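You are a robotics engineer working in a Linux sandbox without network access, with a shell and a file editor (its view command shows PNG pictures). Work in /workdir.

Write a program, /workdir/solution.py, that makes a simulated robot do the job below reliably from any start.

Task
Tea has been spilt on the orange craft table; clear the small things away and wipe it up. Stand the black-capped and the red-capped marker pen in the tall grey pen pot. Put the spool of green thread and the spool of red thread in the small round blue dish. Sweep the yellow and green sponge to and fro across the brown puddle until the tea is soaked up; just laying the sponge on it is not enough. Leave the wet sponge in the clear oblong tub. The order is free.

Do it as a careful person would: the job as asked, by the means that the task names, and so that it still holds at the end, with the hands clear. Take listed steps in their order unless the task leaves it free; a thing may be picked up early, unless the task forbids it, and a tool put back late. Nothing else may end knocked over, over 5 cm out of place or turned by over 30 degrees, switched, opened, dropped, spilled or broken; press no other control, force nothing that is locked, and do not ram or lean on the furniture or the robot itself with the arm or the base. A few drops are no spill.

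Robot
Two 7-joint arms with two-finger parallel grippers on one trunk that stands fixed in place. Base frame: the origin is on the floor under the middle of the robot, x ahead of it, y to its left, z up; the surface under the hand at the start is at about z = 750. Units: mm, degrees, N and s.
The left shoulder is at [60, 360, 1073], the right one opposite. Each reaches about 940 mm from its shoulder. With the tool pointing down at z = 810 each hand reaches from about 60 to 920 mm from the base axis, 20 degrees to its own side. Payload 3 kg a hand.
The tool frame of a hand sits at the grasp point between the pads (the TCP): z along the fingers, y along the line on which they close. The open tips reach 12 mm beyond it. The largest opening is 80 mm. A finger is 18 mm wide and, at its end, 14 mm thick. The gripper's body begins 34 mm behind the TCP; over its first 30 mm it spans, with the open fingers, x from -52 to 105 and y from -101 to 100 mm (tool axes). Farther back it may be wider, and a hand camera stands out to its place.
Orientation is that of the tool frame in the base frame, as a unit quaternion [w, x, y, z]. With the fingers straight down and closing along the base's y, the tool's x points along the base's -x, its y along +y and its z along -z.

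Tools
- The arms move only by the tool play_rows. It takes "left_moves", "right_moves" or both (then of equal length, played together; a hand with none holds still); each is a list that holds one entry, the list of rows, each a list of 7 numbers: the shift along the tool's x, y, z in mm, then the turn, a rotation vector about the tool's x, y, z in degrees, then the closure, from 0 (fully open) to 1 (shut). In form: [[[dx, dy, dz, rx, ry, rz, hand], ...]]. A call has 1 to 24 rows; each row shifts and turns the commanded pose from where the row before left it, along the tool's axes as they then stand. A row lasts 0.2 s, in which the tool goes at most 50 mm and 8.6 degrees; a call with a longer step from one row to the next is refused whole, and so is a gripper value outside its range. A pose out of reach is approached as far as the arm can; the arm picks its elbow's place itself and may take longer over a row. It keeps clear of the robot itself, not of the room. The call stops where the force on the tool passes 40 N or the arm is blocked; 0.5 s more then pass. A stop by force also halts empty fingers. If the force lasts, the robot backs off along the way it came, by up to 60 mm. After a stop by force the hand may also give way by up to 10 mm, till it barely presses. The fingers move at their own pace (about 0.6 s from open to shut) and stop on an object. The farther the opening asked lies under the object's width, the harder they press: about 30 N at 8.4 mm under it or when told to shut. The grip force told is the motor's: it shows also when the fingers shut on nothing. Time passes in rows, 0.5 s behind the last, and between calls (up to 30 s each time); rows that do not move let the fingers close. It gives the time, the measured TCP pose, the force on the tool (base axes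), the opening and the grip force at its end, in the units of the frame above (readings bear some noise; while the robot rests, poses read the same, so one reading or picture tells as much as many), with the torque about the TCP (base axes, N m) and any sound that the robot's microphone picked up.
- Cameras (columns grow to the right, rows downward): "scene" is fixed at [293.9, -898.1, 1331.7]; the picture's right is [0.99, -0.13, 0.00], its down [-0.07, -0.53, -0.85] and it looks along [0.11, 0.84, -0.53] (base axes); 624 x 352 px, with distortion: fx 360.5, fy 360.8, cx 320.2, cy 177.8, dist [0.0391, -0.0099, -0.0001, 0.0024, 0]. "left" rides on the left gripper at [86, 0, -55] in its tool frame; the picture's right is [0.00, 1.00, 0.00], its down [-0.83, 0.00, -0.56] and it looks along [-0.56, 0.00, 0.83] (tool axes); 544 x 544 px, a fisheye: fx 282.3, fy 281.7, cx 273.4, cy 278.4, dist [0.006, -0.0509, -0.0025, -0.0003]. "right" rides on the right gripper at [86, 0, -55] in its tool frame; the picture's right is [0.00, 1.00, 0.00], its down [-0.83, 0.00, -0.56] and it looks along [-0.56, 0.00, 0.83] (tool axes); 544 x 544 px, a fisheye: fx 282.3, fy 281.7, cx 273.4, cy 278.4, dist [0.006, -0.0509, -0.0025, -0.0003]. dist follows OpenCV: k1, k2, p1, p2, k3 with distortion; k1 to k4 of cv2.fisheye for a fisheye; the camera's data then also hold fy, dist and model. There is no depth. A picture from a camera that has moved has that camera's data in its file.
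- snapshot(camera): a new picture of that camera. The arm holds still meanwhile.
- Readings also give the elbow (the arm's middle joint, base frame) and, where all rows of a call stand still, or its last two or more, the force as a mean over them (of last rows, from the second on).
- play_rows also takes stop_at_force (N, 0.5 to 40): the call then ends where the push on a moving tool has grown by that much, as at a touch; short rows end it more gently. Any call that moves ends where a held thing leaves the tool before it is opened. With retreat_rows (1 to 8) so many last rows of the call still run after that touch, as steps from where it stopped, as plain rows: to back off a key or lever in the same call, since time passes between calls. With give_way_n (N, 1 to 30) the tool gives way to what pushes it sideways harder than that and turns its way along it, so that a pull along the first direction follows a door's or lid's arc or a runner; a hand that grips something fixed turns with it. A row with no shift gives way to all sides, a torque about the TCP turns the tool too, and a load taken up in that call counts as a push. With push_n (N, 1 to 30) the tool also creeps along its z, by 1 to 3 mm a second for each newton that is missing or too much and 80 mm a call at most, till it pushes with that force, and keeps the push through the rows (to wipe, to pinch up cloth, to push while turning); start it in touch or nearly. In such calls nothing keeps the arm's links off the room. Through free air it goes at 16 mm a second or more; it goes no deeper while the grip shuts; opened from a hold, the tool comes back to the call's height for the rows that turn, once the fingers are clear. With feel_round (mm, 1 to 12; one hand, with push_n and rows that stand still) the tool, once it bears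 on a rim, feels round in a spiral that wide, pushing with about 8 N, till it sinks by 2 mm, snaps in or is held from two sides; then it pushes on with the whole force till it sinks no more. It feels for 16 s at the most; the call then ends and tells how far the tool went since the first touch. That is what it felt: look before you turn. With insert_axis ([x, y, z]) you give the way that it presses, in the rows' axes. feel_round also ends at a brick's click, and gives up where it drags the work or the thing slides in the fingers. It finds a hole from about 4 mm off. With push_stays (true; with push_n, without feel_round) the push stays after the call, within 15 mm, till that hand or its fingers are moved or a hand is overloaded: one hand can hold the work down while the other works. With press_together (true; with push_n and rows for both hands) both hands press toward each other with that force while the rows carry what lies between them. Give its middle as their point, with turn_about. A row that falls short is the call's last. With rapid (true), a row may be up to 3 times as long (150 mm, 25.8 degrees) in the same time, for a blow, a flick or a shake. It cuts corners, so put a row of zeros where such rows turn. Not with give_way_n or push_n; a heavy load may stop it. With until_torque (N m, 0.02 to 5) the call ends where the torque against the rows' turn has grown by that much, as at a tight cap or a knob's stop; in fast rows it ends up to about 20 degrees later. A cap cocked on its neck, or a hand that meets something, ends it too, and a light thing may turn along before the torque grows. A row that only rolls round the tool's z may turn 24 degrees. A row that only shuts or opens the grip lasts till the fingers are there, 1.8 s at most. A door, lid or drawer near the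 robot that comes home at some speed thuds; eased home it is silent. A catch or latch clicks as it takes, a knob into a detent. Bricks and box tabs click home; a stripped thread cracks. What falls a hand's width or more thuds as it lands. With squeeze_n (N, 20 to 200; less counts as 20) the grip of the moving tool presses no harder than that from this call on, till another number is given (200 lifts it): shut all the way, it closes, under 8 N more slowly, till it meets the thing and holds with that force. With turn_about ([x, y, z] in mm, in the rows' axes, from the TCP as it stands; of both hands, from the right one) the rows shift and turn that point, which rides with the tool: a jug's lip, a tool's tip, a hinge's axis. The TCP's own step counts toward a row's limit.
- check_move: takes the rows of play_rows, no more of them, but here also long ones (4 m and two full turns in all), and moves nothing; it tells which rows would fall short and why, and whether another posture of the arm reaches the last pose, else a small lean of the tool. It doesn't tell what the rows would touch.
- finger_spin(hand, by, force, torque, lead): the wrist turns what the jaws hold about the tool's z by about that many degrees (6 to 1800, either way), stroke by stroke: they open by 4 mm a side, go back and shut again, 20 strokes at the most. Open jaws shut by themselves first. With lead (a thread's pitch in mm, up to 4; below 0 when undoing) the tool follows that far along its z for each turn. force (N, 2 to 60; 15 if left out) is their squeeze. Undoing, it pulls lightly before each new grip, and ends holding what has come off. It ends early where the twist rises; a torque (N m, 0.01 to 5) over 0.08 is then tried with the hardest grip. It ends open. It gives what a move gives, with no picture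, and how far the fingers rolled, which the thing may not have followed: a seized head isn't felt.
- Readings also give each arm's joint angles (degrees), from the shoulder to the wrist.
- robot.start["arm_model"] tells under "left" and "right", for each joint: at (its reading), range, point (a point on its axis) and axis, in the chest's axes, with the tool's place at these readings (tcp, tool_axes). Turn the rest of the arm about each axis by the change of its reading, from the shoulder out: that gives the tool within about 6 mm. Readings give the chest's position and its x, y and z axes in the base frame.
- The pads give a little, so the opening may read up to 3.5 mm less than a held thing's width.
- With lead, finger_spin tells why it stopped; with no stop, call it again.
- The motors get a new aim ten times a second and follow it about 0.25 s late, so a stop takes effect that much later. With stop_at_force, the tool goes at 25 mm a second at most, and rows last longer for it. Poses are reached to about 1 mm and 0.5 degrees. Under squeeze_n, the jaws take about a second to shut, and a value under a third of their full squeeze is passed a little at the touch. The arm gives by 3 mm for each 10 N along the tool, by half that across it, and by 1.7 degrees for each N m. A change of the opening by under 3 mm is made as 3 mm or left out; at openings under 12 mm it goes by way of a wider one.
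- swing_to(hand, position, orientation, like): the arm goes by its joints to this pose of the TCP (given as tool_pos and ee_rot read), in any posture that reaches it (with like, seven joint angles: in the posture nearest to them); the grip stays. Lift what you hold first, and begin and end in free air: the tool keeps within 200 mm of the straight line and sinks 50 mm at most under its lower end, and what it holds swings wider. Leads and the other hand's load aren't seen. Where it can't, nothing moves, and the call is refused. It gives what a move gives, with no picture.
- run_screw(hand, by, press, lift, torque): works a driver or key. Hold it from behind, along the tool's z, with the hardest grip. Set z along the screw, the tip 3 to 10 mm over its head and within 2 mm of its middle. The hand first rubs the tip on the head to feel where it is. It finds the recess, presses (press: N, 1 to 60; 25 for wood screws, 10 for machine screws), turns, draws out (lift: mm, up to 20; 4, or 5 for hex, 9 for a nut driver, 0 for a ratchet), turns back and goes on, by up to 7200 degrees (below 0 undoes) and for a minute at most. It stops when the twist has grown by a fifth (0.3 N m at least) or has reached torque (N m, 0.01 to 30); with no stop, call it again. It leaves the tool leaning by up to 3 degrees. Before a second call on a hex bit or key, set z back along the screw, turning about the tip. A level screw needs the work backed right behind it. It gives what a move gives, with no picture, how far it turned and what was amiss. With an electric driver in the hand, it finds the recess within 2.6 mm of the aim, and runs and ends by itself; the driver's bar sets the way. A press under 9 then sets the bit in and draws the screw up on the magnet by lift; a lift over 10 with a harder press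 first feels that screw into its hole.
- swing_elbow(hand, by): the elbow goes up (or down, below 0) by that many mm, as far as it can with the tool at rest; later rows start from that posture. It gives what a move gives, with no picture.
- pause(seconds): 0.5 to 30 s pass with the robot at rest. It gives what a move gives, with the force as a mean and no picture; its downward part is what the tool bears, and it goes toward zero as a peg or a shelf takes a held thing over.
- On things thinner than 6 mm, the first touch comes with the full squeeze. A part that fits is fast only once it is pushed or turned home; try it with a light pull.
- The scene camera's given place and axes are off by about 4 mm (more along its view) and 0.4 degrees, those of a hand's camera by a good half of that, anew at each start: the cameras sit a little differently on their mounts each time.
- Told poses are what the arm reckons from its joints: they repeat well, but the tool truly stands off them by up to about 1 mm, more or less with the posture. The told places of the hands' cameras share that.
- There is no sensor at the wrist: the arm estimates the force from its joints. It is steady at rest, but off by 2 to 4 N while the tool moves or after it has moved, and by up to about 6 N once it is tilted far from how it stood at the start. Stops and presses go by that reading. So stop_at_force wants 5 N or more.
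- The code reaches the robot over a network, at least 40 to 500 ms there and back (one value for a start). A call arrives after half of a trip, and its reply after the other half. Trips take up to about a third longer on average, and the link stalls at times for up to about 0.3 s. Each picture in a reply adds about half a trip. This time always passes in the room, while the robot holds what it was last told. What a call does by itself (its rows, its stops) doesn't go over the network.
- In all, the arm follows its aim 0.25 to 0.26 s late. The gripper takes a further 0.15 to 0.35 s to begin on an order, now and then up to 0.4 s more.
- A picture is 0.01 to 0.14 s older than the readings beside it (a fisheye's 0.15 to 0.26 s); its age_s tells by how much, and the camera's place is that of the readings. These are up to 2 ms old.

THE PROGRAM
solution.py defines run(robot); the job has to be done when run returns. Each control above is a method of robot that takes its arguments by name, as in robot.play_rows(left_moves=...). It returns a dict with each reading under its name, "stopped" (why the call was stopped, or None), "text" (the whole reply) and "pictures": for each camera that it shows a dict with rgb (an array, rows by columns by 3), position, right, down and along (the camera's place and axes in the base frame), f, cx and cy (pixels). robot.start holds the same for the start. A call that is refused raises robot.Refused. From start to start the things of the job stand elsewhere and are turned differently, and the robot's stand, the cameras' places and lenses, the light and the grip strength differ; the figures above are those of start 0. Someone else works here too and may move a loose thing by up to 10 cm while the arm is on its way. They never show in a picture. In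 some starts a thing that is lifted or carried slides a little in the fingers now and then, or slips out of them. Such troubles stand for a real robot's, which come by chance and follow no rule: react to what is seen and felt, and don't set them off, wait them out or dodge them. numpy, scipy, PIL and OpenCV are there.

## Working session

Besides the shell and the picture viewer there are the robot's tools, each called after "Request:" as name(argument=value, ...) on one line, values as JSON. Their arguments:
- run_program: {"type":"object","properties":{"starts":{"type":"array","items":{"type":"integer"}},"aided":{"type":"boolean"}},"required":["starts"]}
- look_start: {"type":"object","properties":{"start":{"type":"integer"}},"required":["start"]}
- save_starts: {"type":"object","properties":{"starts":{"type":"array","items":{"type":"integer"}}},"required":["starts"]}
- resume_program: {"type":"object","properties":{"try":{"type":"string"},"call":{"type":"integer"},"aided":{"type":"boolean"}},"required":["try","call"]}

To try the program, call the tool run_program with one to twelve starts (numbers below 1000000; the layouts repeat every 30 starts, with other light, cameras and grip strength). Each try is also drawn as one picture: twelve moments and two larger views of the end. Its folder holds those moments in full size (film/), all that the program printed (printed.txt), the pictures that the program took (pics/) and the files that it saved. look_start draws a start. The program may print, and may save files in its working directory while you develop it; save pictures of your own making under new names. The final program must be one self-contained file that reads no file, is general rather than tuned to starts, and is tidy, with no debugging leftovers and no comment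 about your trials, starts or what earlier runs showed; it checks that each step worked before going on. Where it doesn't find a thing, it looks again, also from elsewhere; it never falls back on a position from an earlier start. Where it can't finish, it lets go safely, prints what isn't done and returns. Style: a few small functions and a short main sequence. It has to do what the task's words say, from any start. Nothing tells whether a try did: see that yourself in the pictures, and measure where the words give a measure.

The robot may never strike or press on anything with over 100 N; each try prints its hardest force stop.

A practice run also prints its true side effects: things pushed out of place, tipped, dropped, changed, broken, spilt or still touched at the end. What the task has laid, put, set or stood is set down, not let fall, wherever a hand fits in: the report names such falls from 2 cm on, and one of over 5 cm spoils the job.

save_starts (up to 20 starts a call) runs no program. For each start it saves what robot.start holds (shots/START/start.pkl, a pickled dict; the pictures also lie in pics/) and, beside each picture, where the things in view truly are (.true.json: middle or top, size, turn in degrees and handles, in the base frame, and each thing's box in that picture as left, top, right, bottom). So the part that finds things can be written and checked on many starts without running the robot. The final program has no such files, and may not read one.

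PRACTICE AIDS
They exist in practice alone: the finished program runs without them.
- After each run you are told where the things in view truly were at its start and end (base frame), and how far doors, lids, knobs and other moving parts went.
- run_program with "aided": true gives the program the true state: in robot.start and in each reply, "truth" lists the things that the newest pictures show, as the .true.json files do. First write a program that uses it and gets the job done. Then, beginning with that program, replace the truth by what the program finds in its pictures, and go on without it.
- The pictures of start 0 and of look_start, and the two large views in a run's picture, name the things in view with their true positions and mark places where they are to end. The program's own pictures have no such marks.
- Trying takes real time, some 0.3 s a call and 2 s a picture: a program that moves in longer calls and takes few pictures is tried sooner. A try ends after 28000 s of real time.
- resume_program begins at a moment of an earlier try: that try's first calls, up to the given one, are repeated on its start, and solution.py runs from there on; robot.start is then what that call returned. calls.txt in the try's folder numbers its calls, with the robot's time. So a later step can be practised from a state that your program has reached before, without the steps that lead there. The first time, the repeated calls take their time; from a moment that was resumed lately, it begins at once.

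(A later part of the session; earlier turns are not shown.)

View /workdir/runs/012_start41/film.png

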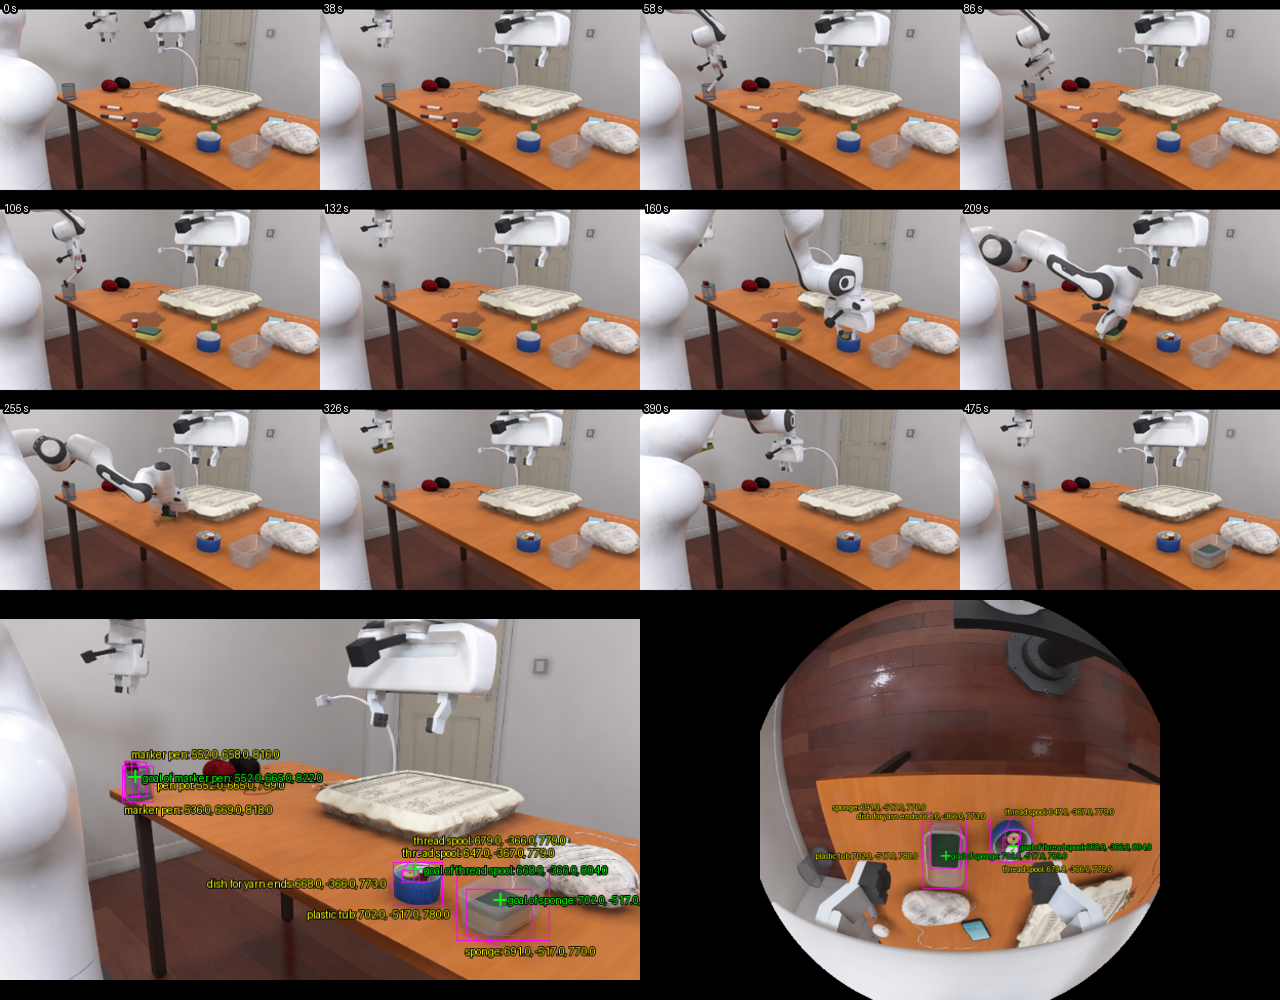

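```bash
cd /workdir; ls; ls runs | tail -20; wc -l src/*; cat src/a_base.py
```

```text
dev
pics
runs
shots
solution.py
src
src_v1
start0
view
009_start55
009_start56
009_start57
009_start58
009_start59
010_start60
010_start61
010_start62
010_start63
010_start64
010_start65
010_start66
010_start67
010_start68
010_start69
011_start40
012_start41
012_start42
012_start43
012_start44
  175 src/a_base.py
  318 src/b_see.py
  234 src/c_plan.py
  238 src/d_rig.py
  191 src/e_job.py
 1156 total
"""Clear the pens and spools off the craft table, wipe up the tea and leave the sponge in the tub.

Units are mm, degrees and N; poses are 4x4 matrices in the robot's base frame.
"""
from collections import namedtuple
from itertools import groupby, product

import cv2
import numpy as np
from scipy.optimize import minimize
from scipy.spatial.transform import Rotation

TABLE = 750.0
SIDE = {"left": 1, "right": -1}
OTHER = {"left": "right", "right": "left"}
UP = np.array([0.0, 0.0, 1.0])


class Setback(Exception):
    """A step did not work; the table has to be looked at again."""


class OutOfReach(Setback):
    """The hand has no free way to do the step."""


# ---------------------------------------------------------------- geometry

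def shift(x=0.0, y=0.0, z=0.0):
    pose = np.eye(4)
    pose[:3, 3] = x, y, z
    return pose


def turn(x=0.0, y=0.0, z=0.0):
    """The turn by a rotation vector."""
    pose = np.eye(4)
    pose[:3, :3] = cv2.Rodrigues(np.radians([x, y, z], dtype=float))[0]
    return pose


def turned(pose, rotation):
    """The pose turned where it is, about the base's axes."""
    result = rotation @ pose
    result[:3, 3] = pose[:3, 3]
    return result


def raised(pose, height):
    return shift(z=max(height - pose[2, 3], 0)) @ pose


def facing(yaw, tilt=0.0):
    """A tool that points down with its camera behind it, then is tilted forward (which lowers the camera)."""
    return turn(z=yaw) @ turn(y=180 - tilt)


def apply(pose, points):
    return points @ pose[:3, :3].T + pose[:3, 3]


def unit(vectors):
    return vectors / (np.linalg.norm(vectors, axis=-1, keepdims=True) + 1e-9)


def heading(vector):
    return np.degrees(np.arctan2(vector[1], vector[0]))


def gap(a, b):
    """The level distance between two poses."""
    return np.linalg.norm(a[:2, 3] - b[:2, 3])


def angle_between(a, b):
    return np.degrees(np.arccos(np.clip((np.sum(a[:3, :3] * b[:3, :3]) - 1) / 2, -1, 1)))


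def ramp(value, zero, one):
    return np.clip((value - zero) / (one - zero), 0, 1)


def level_grid(low, high, step):
    return np.dstack(np.meshgrid(np.arange(low[0], high[0], step), np.arange(low[1], high[1], step), indexing="ij"))


def at_level(points, z):
    return np.concatenate([points, np.full((*points.shape[:-1], 1), z)], axis=-1)


def rim_points(polygon, count):
    """Evenly spaced points along a polygon, the outward normals there, and their spacing."""
    closed = np.vstack([polygon, polygon[:1]])
    edges = np.diff(closed, axis=0)
    run = np.r_[0, np.cumsum(np.linalg.norm(edges, axis=1))]
    at = np.arange(count) * run[-1] / count
    points = np.c_[np.interp(at, run, closed[:, 0]), np.interp(at, run, closed[:, 1])]
    along = unit(edges[np.searchsorted(run[:-1], at, side="right") - 1])
    return points, np.c_[along[:, 1], -along[:, 0]], run[-1] / count


def within(polygon, points):
    edges = np.roll(polygon, -1, axis=0) - polygon
    normals = np.c_[edges[:, 1], -edges[:, 0]]
    return np.all(points @ normals.T <= np.sum(polygon * normals, axis=1), axis=-1)


def ring(radius, z, length=0.0, width=0.0):
    """A level circle or, with a length and a width, a rectangle with corners of that radius."""
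    angle = np.radians(np.arange(3.75, 360, 7.5))
    circle = np.c_[np.cos(angle), np.sin(angle)]
    polygon = radius * circle + np.sign(circle) * np.maximum(np.array([length, width]) / 2 - radius, 0)
    return at_level(rim_points(polygon, 48)[0], z)


def rod(radius, low, high):
    return ring(radius, low), ring(radius, high)


# ---------------------------------------------------------------- the things and the hand

# parts: convex bodies, each a colour and two rings of points, the most telling one first;
# rests: how the thing can lie on a level floor, each with the turn about the vertical after which it looks the same;
# box: what it takes up in the hand.
Model = namedtuple("Model", "parts rests box")
Box = namedtuple("Box", "pose half rounding")
LYING = turn(y=90)


def pen_model(cap):
    parts = [(cap, *rod(9, 20, 66.5)), ("white", *rod(8.5, -59.5, 20))]
    return Model(parts, [(shift(z=9) @ LYING, 360)], Box(shift(), (9, 9, 67.5), 8))


def spool_model(thread, flange):
    parts = [(thread, *rod(12, -18, 18)), (flange, *rod(14, 18, 21.5)), (flange, *rod(14, -21.5, -18))]
    return Model(parts, [(shift(z=21.5), 0), (shift(z=14) @ LYING, 180)], Box(shift(), (14, 14, 21.5), 11))


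MODELS = {
    "pot": Model([("grey", *rod(41, -49, -41)), ("veil", *rod(41, -49, 49))],
                 [(shift(z=49), 0)], Box(shift(), (40, 40, 49), 0)),
    "dish": Model([("grey", *rod(44, 22.5, 23)), ("blue", ring(40, -23), ring(44, 21))],
                  [(shift(z=23), 0)], Box(shift(), (44, 44, 23), 0)),
    "tub": Model([("veil", ring(16, -30, 144, 74), ring(21, 30, 162, 90))],
                 [(shift(z=30.5), 180)], Box(shift(), (81, 45, 30.5), 0)),
    "black pen": pen_model("black"),
    "red pen": pen_model("red"),
    "green spool": spool_model("green", "tan"),
    "red spool": spool_model("red", "white"),
    "sponge": Model([("green", ring(7, 9, 93, 61), ring(7, 16, 93, 61)),
                     ("yellow", ring(7, -16, 93, 61), ring(7, 9, 93, 61))],
                    [(shift(z=16), 180), (shift(z=16) @ turn(x=180), 180)], Box(shift(), (47, 31, 16), 5)),
}
HOME = {"black pen": "pot", "red pen": "pot", "green spool": "dish", "red spool": "dish", "sponge": "tub"}
FLOOR = {"pot": TABLE + 4, "dish": TABLE + 7.7, "tub": TABLE + 4}
RIM = {"pot": TABLE + 98, "dish": TABLE + 46, "tub": TABLE + 61}


def hand_boxes(opening):
    """The fingers, the gripper's body, its camera and the flange, in the tool's frame."""
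    boxes = []
    for side in (1, -1):
        boxes += [Box(shift(0, side * (opening / 2 + 7), 4), (9, 7, 8), 1),
                  Box(shift(0, side * (opening / 2 + 14), -11) @ turn(x=side * 33), (9.5, 5.5, 12), 1),
                  Box(shift(0, side * (opening / 2 + 18), -28), (10.5, 8.5, 7), 1)]
    return boxes + [Box(shift(0, 0, -68), (27, 101, 34), 10),
                    Box(shift(-38, 0, -63), (14, 21, 19), 1),
                    Box(shift(94, 0, -64) @ turn(y=-34), (16, 16, 16), 1),
                    Box(shift(55, 0, -80) @ turn(y=-22), (32, 7, 7), 3),
                    Box(shift(0, 0, -185), (48, 48, 85), 40)]


def box_of(name, pose):
    return MODELS[name].box._replace(pose=pose)
```

```bash
cd /workdir; cat src/b_see.py
```

```text
# ---------------------------------------------------------------- seeing

CAMERA_MOUNT = shift(85.5, 0, -54.5) @ turn(y=-34.25) @ turn(z=90)
PAD_CORNER = np.array([9, 49.1, -4.3])
PROBES = np.array([-3.5, -2.0, -0.8, 0.8, 2.0, 3.5])
ACROSS = -np.sign(PROBES) / 3
BOX_CELLS = np.array([np.add(cell, corner) / 2 - 1 for cell in product(range(4), repeat=3)
                      for corner in product(range(2), repeat=3)])


def colour_maps(rgb):
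    """How much each pixel has of each colour, from 0 to 1, judged against the table's own orange."""
    light = np.log(cv2.GaussianBlur(rgb.astype(np.float32), (0, 0), 0.7) + 4)
    sample = light[20:340:3, ::3].reshape(-1, 3)
    red_green, green_blue = sample[:, 0] - sample[:, 1], sample[:, 1] - sample[:, 2]
    orange = (abs(red_green - 0.55) < 0.2) & (green_blue > 0.45) & (sample[:, 0] > 4.2)
    table = np.median(sample[orange], axis=0) if orange.sum() > 200 else np.log([187, 111, 59])
    r, g, b = np.moveaxis(light - table.astype(np.float32), 2, 0)
    rg, gb = r - g, g - b
    pale = -(rg + gb) / 1.2
    neutral = ramp(abs(gb - rg + 0.15), 0.42, 0.24) * ramp(pale, 1.45, 1.25)
    return {
        "table": ramp(np.hypot(rg - 0.04, gb - 0.06), 0.32, 0.2) * ramp(r, -1.3, -1.0),
        "white": neutral * ramp(pale, 0.5, 0.8) * ramp(g, -0.25, 0.05),
        "grey": neutral * ramp(pale, 0.6, 0.9) * ramp(r, -1.3, -0.9),
        "veil": neutral * ramp(pale, 0.12, 0.45) * ramp(r, -1.1, -0.75),
        "black": neutral * ramp(pale - r / 2, 0.6, 0.95) * ramp(r, -0.5, -0.9),
        "tan": ramp(np.hypot(rg + 0.31, gb + 0.33), 0.3, 0.14) * ramp(g, -0.2, 0.1) * ramp(gb - rg, -0.2, -0.1),
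        "red": ramp(rg - gb, 0.4, 0.8) * ramp(rg, -0.1, 0.1),
        "green": ramp(gb - rg, 0.2, 0.5) * ramp(-rg, 0.5, 0.75),
        "yellow": ramp(np.hypot(rg + 0.32, gb), 0.24, 0.13),
        "blue": ramp(-gb, 0.72, 0.92),
        "shade": np.dstack([r, g, b]),
    }


class View:
    """One picture of a hand's fisheye camera."""

    def __init__(self, picture, opening, eye_in_tool):
        self.picture = picture
        self.axes = np.array([picture["right"], picture["down"], picture["along"]])
        camera = shift(*picture["position"])
        camera[:3, :3] = Rotation.from_matrix(self.axes.T).as_matrix()
        self.tool = camera @ np.linalg.inv(CAMERA_MOUNT)
        self.eye = apply(self.tool, eye_in_tool)
        self.colours = colour_maps(picture["rgb"])
        rows, columns = np.indices(picture["rgb"].shape[:2])
        off_centre = np.hypot(columns - picture["cx"], rows - picture["cy"])
        self.colours["seen"] = (off_centre < picture["f"]).astype(np.float32)
        for box in hand_boxes(opening)[:7]:
            self.hide(box._replace(pose=self.tool @ box.pose), 2)

    def pixels(self, points):
        x, y, z = np.moveaxis((points - self.eye) @ self.axes.T, -1, 0)
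        radius = np.hypot(x, y) + 1e-9
        angle = np.minimum(np.arctan2(radius, z), 1.35)
        scale = angle * np.polyval([*self.picture["dist"][::-1], 1], angle ** 2) / radius
        return np.stack([x * scale * self.picture["f"] + self.picture["cx"],
                         y * scale * self.picture["fy"] + self.picture["cy"]], axis=-1).astype(np.float32)

    def read(self, colour, pixels):
        return cv2.remap(self.colours[colour], pixels, None, cv2.INTER_LINEAR)

    def sees(self, pose):
        return self.read("seen", self.pixels(pose[None, None, :3, 3]))[0, 0] > 0.5

    def hide(self, box, margin):
        """Mark the pixels of a box as not seen."""
        for cell in self.pixels(apply(box.pose, BOX_CELLS * np.add(box.half, margin))).reshape(-1, 8, 2):
            cv2.fillConvexPoly(self.colours["seen"], cv2.convexHull(cell.round().astype(np.int32)), 0)

    def match(self, name, pose):
        """For each part of a thing: the contrast of its colour summed along its outline, and that outline's length."""
        distance = np.linalg.norm(pose[:3, 3] - self.eye)
        ahead = (pose[:3, 3] - self.eye) / distance
        right = unit(np.cross(self.axes[1], ahead))
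        plane = np.array([right, np.cross(ahead, right)])
        parts = [(colour, apply(pose, np.vstack(rings)) - self.eye) for colour, *rings in MODELS[name].parts]
        result, in_front = np.zeros((len(parts), 2)), []
        for i in np.argsort([np.linalg.norm(rays.mean(axis=0)) for _, rays in parts]):
            colour, rays = parts[i]
            cast = rays @ plane.T * (distance / np.maximum(rays @ ahead, 5))[:, None]
            outline = cv2.convexHull(cast.astype(np.float32))[:, 0].astype(float)
            rim, normals, spacing = rim_points(outline, 80)
            probes = rim[:, None] + normals[:, None] * np.clip(distance / 200, 0.6, 2) * PROBES[:, None]
            pixels = self.pixels(pose[:3, 3] + probes @ plane)
            usable = self.read("seen", pixels).min(axis=1) * spacing
            for cover in in_front:
                usable = usable * ~within(cover, probes[:, 0])
            amount, shade = self.read(colour, pixels), self.read("shade", pixels)
            edge = np.linalg.norm(ACROSS @ shade, axis=1) / (np.linalg.norm(np.diff(shade, axis=1), axis=2).sum(axis=1) + 0.15)
            contrast = np.maximum(amount @ ACROSS, (colour != "veil") * amount[:, :2].mean(axis=1) * edge)
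            result[i] = contrast @ usable, usable.sum()
            if colour != "veil":
                in_front.append(outline)
        return result


def pad_corner(view, side):
    """Where the corner between a black pad and its grey finger shows on the plane of the finger's near side."""
    grid = level_grid((30, -24), (60, 17), 0.2) * (side, 1)
    points = np.dstack([np.full(grid.shape[:2], PAD_CORNER[0]), grid])
    light = cv2.remap(view.picture["rgb"][..., 1], view.pixels(apply(view.tool, points)), None, cv2.INTER_CUBIC)
    y, z = np.moveaxis(level_grid((-13, -13), (13.1, 13.1), 0.2), 2, 0)
    on_side, on_slope = (z > 2) & (z < 12), (y + z < -2) & (y + z > -13)
    across = np.where(on_side, y, np.where(on_slope, (y - z) / np.sqrt(2), 99))
    score = cv2.filter2D(light.astype(np.float32), -1, (across * np.exp(-across ** 2 / 1.2)).astype(np.float32))
    return points[np.unravel_index(score.argmax(), score.shape)]


def true_eye(picture):
    """Where a hand's camera really sits in the tool's frame, judged by where the open pads show."""
    nominal = CAMERA_MOUNT[:3, 3]
    view = View(picture, 80, nominal)
    weight, target = 0, 0
    for side in (1, -1):
        ray = unit(pad_corner(view, side) - nominal)
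        off_ray = np.eye(3) - np.outer(ray, ray)
        weight, target = weight + off_ray, target + off_ray @ (PAD_CORNER * (1, side, 1))
    eye = np.linalg.solve(weight, target)
    return eye if np.linalg.norm(eye - nominal) < 12 else nominal


def likeness(views, name, pose):
    """From 0 to 1, how well the views show the thing at this pose."""
    contrast, length = sum(view.match(name, pose) for view in views).sum(axis=0)
    return contrast / (length + 25)


def is_shown(views, name, pose, least=0.38):
    """Whether the thing shows at this pose, with each of its colours where it should be."""
    found = sum(view.match(name, pose) for view in views)
    colours = np.array([part[0] for part in MODELS[name].parts])
    contrast, length = np.array([found[colours == colour].sum(axis=0) for colour in set(colours)]).T
    return found[0, 0] > 10 and contrast.sum() > least * (length.sum() + 25) and all(contrast > least / 2 * length - 8)


def refine(views, name, vary, steps, stiffness=0.0):
    """The best pose of the family vary(*numbers), searched from zeros by the given steps."""
    def misfit(numbers):
        return stiffness * np.linalg.norm(numbers) - likeness(views, name, vary(*numbers))

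    simplex = np.vstack([np.zeros(len(steps)), np.diag(steps)])
    options = {"initial_simplex": simplex, "xatol": 0.2, "fatol": 1e-3, "maxfev": 50 * len(steps)}
    return vary(*minimize(misfit, simplex[0], method="Nelder-Mead", options=options).x)


def plan_views(views, colour, grid, level):
    """For each view, the colour on a level grid and how well each place is seen."""
    points = at_level(grid, level)
    values, weights = [], []
    for view in views:
        pixels = view.pixels(points)
        values.append(view.read(colour, pixels))
        weights.append(view.read("seen", pixels) * (300 / np.linalg.norm(points - view.eye, axis=2)) ** 3)
    return np.array(values), np.array(weights)


def plan_map(views, colour, grid, level):
    values, weights = plan_views(views, colour, grid, level)
    return ((values * weights).sum(axis=0) / (weights.sum(axis=0) + 1e-3)).astype(np.float32)


def depth_in(mask, step):
    """How far inside the mask each cell lies."""
    return cv2.distanceTransform(mask.astype(np.uint8), cv2.DIST_L2, 5) * step


def stencil(points, step):
    """A filter that answers to the points' footprint against its surroundings."""
    reach = int(np.linalg.norm(points[:, :2], axis=1).max() / step) + 8
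    inside = np.zeros((2 * reach + 1, 2 * reach + 1), np.uint8)
    corners = np.round((points[:, 1::-1] / step + reach) * 16).astype(np.int32)
    cv2.fillConvexPoly(inside, cv2.convexHull(corners), 1, shift=4)
    around = abs(depth_in(inside == 0, step) - 12) < 6
    return (inside / inside.sum() - around / around.sum()).astype(np.float32)


def rough_poses(views, name, rest, period, low, high):
    """The three places in a level region where the thing's colours fit best."""
    step = 3.0
    grid = level_grid(np.subtract(low, 100), np.add(high, 100), step)
    parts = [(colour, apply(rest, np.vstack(rings))) for colour, *rings in MODELS[name].parts[:2]]
    maps = [plan_map(views, colour, grid, points[:, 2].max() - 5 if colour == "veil" else points[:, 2].mean())
            for colour, points in parts]
    yaws = np.arange(0, max(period, 1), 10)
    scores = np.array([sum(np.sqrt(cv2.filter2D(plan, -1, stencil(apply(turn(z=yaw), points), step)).clip(0))
                           for plan, (_, points) in zip(maps, parts)) for yaw in yaws])
    score = np.where(np.all((grid >= low) & (grid <= high), axis=2), scores.max(axis=0), -1)
    for _ in range(3):
        cell = np.unravel_index(score.argmax(), score.shape)
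        if score[cell] > 0.35:
            yield shift(*grid[cell]) @ turn(z=yaws[scores[:, cell[0], cell[1]].argmax()]) @ rest
        score[np.linalg.norm(grid - grid[cell], axis=2) < max(MODELS[name].box.half)] = -1


def nearest_views(views, pose):
    return sorted(views, key=lambda view: (not view.sees(pose), np.linalg.norm(view.eye - pose[:3, 3])))[:3]


def settle(views, name, guess):
    """The guess slid and turned on its floor to where it fits best."""
    return refine(nearest_views(views, guess), name,
                  lambda x, y, yaw: shift(x, y) @ turned(guess, turn(z=yaw)), [3, 3, 4])


def resting_poses(views, name, low, high, floor=TABLE):
    """Where in a region the thing may be resting on a level floor."""
    return [settle(views, name, guess) for rest, period in MODELS[name].rests
            for guess in rough_poses(views, name, shift(z=floor) @ rest, period, low, high)]


def leaning_pose(views, name, pot):
    """How the pen may be standing in the pot."""
    def lean(foot, top, flip):
        axis = unit(np.r_[top - foot, 90])
        tip = unit(np.cross(UP, axis)) * np.degrees(np.arccos(axis[2]))
        return shift(*(pot[:2, 3] + foot), FLOOR["pot"] + 4) @ turn(*tip) @ shift(z=67.5) @ turn(x=flip)

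    views = nearest_views(views, pot)
    wall = ring(27, 0)[::2, :2]
    guesses = [(wall[i], wall[(i + across) % 24], flip) for i in range(24) for across in range(8, 17) for flip in (0, 180)]
    foot, top, flip = max(guesses, key=lambda guess: likeness(views, name, lean(*guess)))
    return refine(views, name, lambda a, b, c, d: lean(foot + (a, b), top + (c, d), flip), [3, 3, 3, 3])


def best_shown(views, name, poses, least=0.38):
    """The pose among those given at which the thing shows best, or None where it doesn't show."""
    shown = [pose for pose in poses if is_shown(nearest_views(views, pose), name, pose, least)]
    return max(shown, key=lambda pose: likeness(nearest_views(views, pose), name, pose), default=None)


def held_pose(view, name, grip):
    """Where the held thing shows in the tool's frame; between the pads it can slide and swivel."""
    def vary(x, z, angle):
        return view.tool @ shift(x, 0, z) @ turn(y=angle) @ grip

    slides = product(range(-12, 13, 4), range(-12, 13, 4), range(-24, 25, 8))
    x, z, angle = max(slides, key=lambda slide: likeness([view], name, vary(*slide)) - 0.004 * np.linalg.norm(slide))
    pose = refine([view], name, lambda a, b, c: vary(x + a, z + b, angle + c), [2, 2, 4], stiffness=0.002)
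    return np.linalg.inv(view.tool) @ pose if is_shown([view], name, pose, 0.3) else None


def largest_patch(mask):
    _, labels, stats, _ = cv2.connectedComponentsWithStats(mask.astype(np.uint8))
    return labels == 1 + stats[1:, cv2.CC_STAT_AREA].argmax() if mask.any() else mask


def filled_hull(mask):
    hull = np.zeros(mask.shape, np.uint8)
    if mask.any():
        cv2.fillConvexPoly(hull, cv2.convexHull(cv2.findNonZero(mask.astype(np.uint8))), 1)
    return hull > 0


def columns(tops):
    """The points and the upright lines under them, which a hand coming down has to keep off."""
    points = np.vstack([tops - drop * UP for drop in range(0, 150, 12)])
    points = points[points[:, 2] > TABLE]
    return points[np.unique(np.round(points / (2.5, 2.5, 6)), axis=0, return_index=True)[1]]


def map_table(views):
    """Places well inside the table's edges, and the surface of whatever stands on it in these views."""
    step = 4.0
    grid = level_grid((130, -950), (1150, 950), step)

    def bare_and_seen(level):
        values, weights = plan_views(views, "table", grid, level)
        return np.any((values > 0.5) & (weights > 0.04), axis=0), np.any(weights > 0.04, axis=0)

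    bare, seen = bare_and_seen(TABLE + 3)
    table = filled_hull(largest_patch(bare))
    covered = depth_in(depth_in(table & seen & ~bare, step) <= 6, step) <= 6
    bare, seen = bare_and_seen(TABLE + 40)
    depth = depth_in((depth_in(~covered, step) < 35) & seen & ~bare, step)
    covered |= depth > 0
    broad = depth_in(depth < 75, step) < 115
    rounded = 48 + np.sqrt(50 ** 2 - np.maximum(50 - depth, 0) ** 2)
    height = np.where(depth == 0, 25, np.where(broad, np.minimum(38 + 0.8 * depth, 78), rounded))
    tops = np.dstack([grid, TABLE + height])
    rim = covered & (depth < 9)
    clutter = np.vstack([columns(tops[::2, ::2][rim[::2, ::2]]), tops[::3, ::3][covered[::3, ::3]]])
    return grid[::10, ::10][depth_in(table, step)[::10, ::10] > 65], clutter


def table_shades(views, grid):
    """Where the bare table shows on the grid, and how bright it is there in red, green and blue."""
    shades, weights = plan_views(views, "shade", grid, TABLE)
    shade = np.sum(shades * weights[..., None], axis=0) / (weights.sum(axis=0)[..., None] + 1e-3)
    return plan_map(views, "table", grid, TABLE) > 0.4, shade.astype(np.float32)


def find_puddle(views):
    """Spots that cover the biggest brown stain."""
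    step = 2.0
    grid = level_grid((150, -450), (1000, 550), step)
    bare, shade = table_shades(views, grid)
    brown = bare & (shade[..., 0] < -0.11) & (cv2.GaussianBlur(shade[..., 0] - shade[..., 2], (0, 0), 1.5) > 0.08)
    puddle = filled_hull(largest_patch(depth_in(depth_in(brown, step) <= 2.5, step) <= 2.5))
    return grid[::3, ::3][(depth_in(~puddle, step) < 7)[::3, ::3]]


def find_stains(view, centre):
    """Spots that cover the tea left round the centre; unlike a shadow, it has crisp edges."""
    step = 1.5
    grid = level_grid(centre - 190, centre + 190, step)
    bare, shade = table_shades([view], grid)

    def slope(blur):
        return np.hypot(*np.gradient(cv2.GaussianBlur(shade[..., :2].mean(axis=2), (0, 0), blur / step), step))

    edges = (slope(1.5) - slope(6) > 0.012) & (depth_in(bare, step) > 7) & (np.linalg.norm(grid - centre, axis=2) < 190)
    stains = depth_in(depth_in(~edges, step) < 20, step) > 14
    return grid[::4, ::4][stains[::4, ::4]]
```

```bash
cd /workdir; cat src/c_plan.py
```

```text
# ---------------------------------------------------------------- planning

# A place for the tool: how little it is liked, its pose, and how wide the fingers are open there.
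Option = namedtuple("Option", "cost pose opening")
Wrist = namedtuple("Wrist", "centre spare bend twist roll")


def shoulder(hand):
    return np.array([60.0, 360 * SIDE[hand], 1073])


def wrist_at(hand, pose):
    """With the elbow up: the wrist's centre, the reach to spare, and the last three joint angles."""
    axis = pose[:3, 2]
    behind = pose[:3, 3] - 207 * axis - shoulder(hand)
    centre = behind - 88 * unit(behind * (1, 1, 0))
    for _ in range(3):
        span = np.linalg.norm(centre)
        line = centre / span
        slope = np.arccos(np.clip((span ** 2 + 393 ** 2 - 327 ** 2) / (2 * span * 393), -1, 1)) + np.radians(12)
        forearm = line * np.cos(slope) + unit(line * line[2] - UP) * np.sin(slope)
        back = unit(axis * (forearm @ axis) - forearm)
        centre = behind + 88 * back
    twist = np.degrees(np.arccos(unit(axis - forearm * (forearm @ axis)) @ unit(forearm * forearm[2] - UP)))
    roll = SIDE[hand] * heading([back @ pose[:3, 0], back @ pose[:3, 1]])
    return Wrist(centre + shoulder(hand), 719 - np.linalg.norm(centre), np.degrees(np.arccos(forearm @ axis)),
                 twist, (roll + 225) % 360 - 225)


def strain(hand, pose):
    """A cost that grows as the arm nears its limits; infinite beyond them."""
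    wrist = wrist_at(hand, pose)
    margins = np.array([wrist.spare + 2, wrist.bend - 12, 165 - wrist.bend, 125 - wrist.twist,
                        wrist.roll + 200, 110 - wrist.roll])
    return np.inf if margins.min() < 0 else 30 * np.sum(ramp(margins, 30, 0) ** 2)


def clearances(boxes, pose, points):
    """For each box that rides on the pose, its distance from the points and its height over the table."""
    near = points[np.linalg.norm(points[:, :2] - pose[:2, 3], axis=1) < 330]
    local = ((np.vstack([near, [0, 0, 0]]) - pose[:3, 3]) @ pose[:3, :3]).T.astype(np.float32)
    result = []
    for box in boxes:
        core = np.subtract(box.half, box.rounding)
        outside = abs(box.pose[:3, :3].T @ (local - box.pose[:3, 3:])) - core[:, None]
        distance = np.sqrt((np.maximum(outside, 0) ** 2).sum(axis=0)) + np.minimum(outside.max(axis=0), 0)
        place = pose @ box.pose
        result.append(np.array([distance.min(), place[2, 3] - abs(place[2, :3]) @ core - TABLE]) - box.rounding)
    return np.array(result).T


def moving_boxes(hand, pose, opening, load):
    """The hand, the wrist and the held thing as boxes in the tool's frame."""
    wrist = Box(shift(*apply(np.linalg.inv(pose), wrist_at(hand, pose).centre)), (62, 62, 62), 62)
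    return hand_boxes(opening) + [wrist] + ([box_of(*load)] if load else [])


def crowding(hand, option, load, obstacles):
    """A cost that grows as the hand nears other things; infinite where it would hit them or the table."""
    boxes = moving_boxes(hand, option.pose, option.opening, load)
    room, height = clearances(boxes, option.pose, obstacles)
    if room.min() < 1 or height[:6].min() < 1 or height[6:12].min() < 6:
        return np.inf
    return 40 * np.sum(ramp(room, 18, 0) ** 3) + 10 * np.sum(ramp(height[6:12], 18, 0) ** 2)


def ranked(hand, options, load, obstacles):
    """The options that can be had, the best first."""
    waiting = sorted((option._replace(cost=option.cost + strain(hand, option.pose)) for option in options),
                     key=lambda option: option.cost)
    ready = []
    for option in waiting + [Option(np.inf, None, None)]:
        ready.sort(key=lambda other: other.cost)
        while ready and ready[0].cost < option.cost:
            yield ready.pop(0)
        if option.cost == np.inf:
            return
        ready.append(option._replace(cost=option.cost + crowding(hand, option, load, obstacles)))


def skin(name, pose):
    """Points on a thing's surface and under it."""
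    rings = [low + (high - low) * share for _, low, high in MODELS[name].parts for share in np.linspace(0, 1, 9)]
    return columns(apply(pose, np.vstack(rings)))


def lean_and_yaw(pose):
    lean = unit(np.cross(pose[:3, 2], UP)) * np.degrees(np.arccos(np.clip(-pose[2, 2], -1, 1)))
    return np.r_[pose[:3, 3], lean[:2], heading(-(turn(*-lean) @ pose)[:2, 0])]


def sweep(hand, start, goal, roll_now):
    """Poses from start to goal, turning the way round that the wrist allows."""
    first, last = lean_and_yaw(start), lean_and_yaw(goal)
    expected = (SIDE[hand] * (wrist_at(hand, goal).roll - roll_now)
                + heading(last[:3] - shoulder(hand)) - heading(first[:3] - shoulder(hand)))
    last[5] += 360 * np.round((first[5] + expected - last[5]) / 360)
    count = 2 + int(np.max(abs(last - first) / (45, 45, 45, 10, 10, 20)))
    return [shift(*state[:3]) @ turn(*state[3:5]) @ facing(state[5]) for state in np.linspace(first, last, count)]


def row(before, after, opening):
    step = np.linalg.inv(before) @ after
    return [*step[:3, 3], *Rotation.from_matrix(step[:3, :3]).as_rotvec(degrees=True), 1 - opening / 80]


def split(poses, step):
    """The poses with as many between them as keeps each step short enough for a row."""
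    result = poses[:1]
    for before, after in zip(poses, poses[1:]):
        change = np.array(row(before, after, 0))
        count = 1 + int(max(np.linalg.norm(change[:3]) / step, np.linalg.norm(change[3:6]) / 8))
        result += [before @ shift(*change[:3] * i / count) @ turn(*change[3:6] * i / count) for i in range(1, count + 1)]
    return result


def pad_at(point, orientation):
    """The pose of that orientation which has the middle of the pads at the point."""
    return shift(*point) @ orientation @ shift(z=-4)


def rod_grasps(rod_pose, along, tilts, openings):
    """Across a lying rod, that far from its middle towards either end, as deep as the table allows."""
    for end, tilt, roll, opening in product((1, -1), tilts, (0, -5, 5, -9, 9), openings):
        top = end * rod_pose[:3, 2]
        pose = shift(*rod_pose[:3, 3] + along * top) @ turn(*roll * top) @ facing(heading(top), tilt)
        height = clearances(hand_boxes(opening)[:6], pose, np.zeros((0, 3)))[1].min()
        back = turn(*roll * top)[:3, 2]
        cost = 25 * (end < 0) + 0.5 * abs(tilt - tilts[0]) + 5 * abs(roll) + 10 * (opening < openings[0])
        yield Option(cost, shift(*back * (2 - height) / back[2]) @ pose, opening)


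def pen_grasps(pen):
    """Near an end, with the hand leaning back so that it can stand the pen up."""
    return rod_grasps(pen, 47, (-40, -50, -28, -17, -6), (46, 32))


def is_upright(pose):
    return abs(pose[2, 2]) > 0.7


def spool_grasps(spool):
    """A standing spool by its top flange; a lying one so that it can be stood up."""
    if not is_upright(spool):
        return rod_grasps(spool, -6, (12, 0), (54, 42))
    return [Option(0.6 * abs(tilt) + 10 * (opening < 50), pad_at(spool[:3, 3] + 19.5 * UP, facing(yaw, tilt)), opening)
            for yaw, tilt, opening in product(range(0, 360, 15), (0, -15, -28, -40), (58, 42))]


def sponge_grasps(sponge, tilt, along=0, height=4):
    """Across the sponge's width, best with that tilt and that far from its middle."""
    for end, lean, roll in product((1, -1), (0, -25, -36), (0, -7, 7)):
        ahead = end * sponge[:3, 0]
        pose = pad_at(sponge[:3, 3] - along * ahead + height * UP, turn(*roll * ahead) @ facing(heading(ahead), lean))
        yield Option(3 * abs(lean - tilt) + 8 * abs(roll), pose, 80)


def upright_tilt(grip):
    """The tool's tilt at which the held thing's axis is upright, with its longer part down."""
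    down = grip[:3, 2] * np.sign(grip[:3, 2] @ (grip[:3, 3] + (-4, 0, 22)))
    return heading([down[2], down[0]])


def set_down(load, orientation, place, floor, rim=TABLE + 2):
    """The tool's pose with the held thing over the place, down on the floor or as near it as the fingers get over the rim."""
    pose = shift(*place - (orientation @ load[1])[:2, 3], TABLE) @ orientation
    heights = TABLE + clearances([box_of(*load), *hand_boxes(40)[:6]], pose, np.zeros((0, 3)))[1]
    return shift(z=max(floor - heights[0], rim - heights[1:].min())) @ pose


def pot_places(load, pot):
    """The pen leans a little away from the hand, across the pot's middle or beside the other pen."""
    for yaw, (lean, along, across) in product(range(0, 360, 15), POT_SPOTS):
        place = apply(pot @ turn(z=yaw - heading(pot[:2, 0])), np.array([along, across, 0]))[:2]
        pose = set_down(load, facing(yaw, upright_tilt(load[1]) - lean), place, FLOOR["pot"] - 2, RIM["pot"] + 5)
        yield Option(0.5 * abs(lean - 14) + 0.5 * abs(across), pose, 32)


POT_SPOTS = [(14, 2, 0), *product((5, 11), (-8, 2, 10), (-22, -14, 14, 22)), *product([3], (-22, -14, 14, 22), [0])]


def dish_places(load, dish):
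    """Off the middle, so that there is room for both spools; the fingers would jam in the dish and stay over it."""
    for yaw, offset in product(range(0, 360, 15), (-17.5, 17.5, -20.5, 20.5)):
        place = dish[:2, 3] + offset * turn(z=yaw)[:2, 0]
        pose = set_down(load, facing(yaw, upright_tilt(load[1])), place, FLOOR["dish"], RIM["dish"] + 1.5)
        yield Option(6 * (abs(offset) - 17.5), pose, 40)


def tub_places(load, tub):
    """The fingers do not fit in the tub: the sponge goes in at a slant, far end first, with them over the rim."""
    for end, slant in product((1, -1), (40, 33, 47)):
        ahead = end * tub[:2, 0]
        orientation = facing(heading(ahead), upright_tilt(load[1]) - slant)
        yield Option(abs(slant - 40), set_down(load, orientation, tub[:2, 3] + 12 * ahead, FLOOR["tub"], RIM["tub"] + 3), 76)


def table_places(load, spots, tea):
    """Dry spots that both hands reach: a pen lies there, a spool stands and the sponge lies flat."""
    name, grip = load
    tilt = upright_tilt(grip) - 90 if "pen" in name else max(upright_tilt(grip), -64)
    for spot in spots:
        far = max(np.linalg.norm(spot - shoulder(hand)[:2]) for hand in SIDE)
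        wet = np.linalg.norm(np.vstack([tea, [0, 0]]) - spot, axis=1).min()
        if far < 900:
            for yaw in range(0, 360, 30):
                yield Option(max(far - 720, 0) + 2 * max(80 - wet, 0), set_down(load, facing(yaw, tilt), spot, TABLE - 1),
                             80 if name == "sponge" else 44)


def strokes_over(hand, load, tea, obstacles):
    """Straight strokes that the sponge can make across the tea: the yaw, the two ends, and which tea each sweeps."""
    for yaw in range(0, 360, 30):
        frame = turn(z=yaw)[:2, :2]
        flat = set_down(load, facing(yaw, upright_tilt(load[1])), np.zeros(2), TABLE - 3)
        across, along = (tea @ frame).T
        for lane in np.arange(across.min() - 25, across.max() + 25, 12):
            in_lane = abs(across - lane) < 36
            if not in_lane.any():
                continue
            stops = np.arange(along[in_lane].min() - 35, along[in_lane].max() + 45, 12)
            poses = [shift(*frame @ (lane, stop)) @ flat for stop in stops]
            free = [strain(hand, pose) < 18
                    and clearances(moving_boxes(hand, pose, 50, load), pose, obstacles)[0].min() > 7 for pose in poses]
            for is_free, run in groupby(range(len(stops)), free.__getitem__):
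                first, *_, last = 2 * list(run)
                if is_free and last - first >= 3:
                    swept = in_lane & (along > stops[first] - 24) & (along < stops[last] + 24)
                    yield Stroke(yaw, poses[first], poses[last], swept, abs(across - lane))


Stroke = namedtuple("Stroke", "yaw start end swept off_middle")
```

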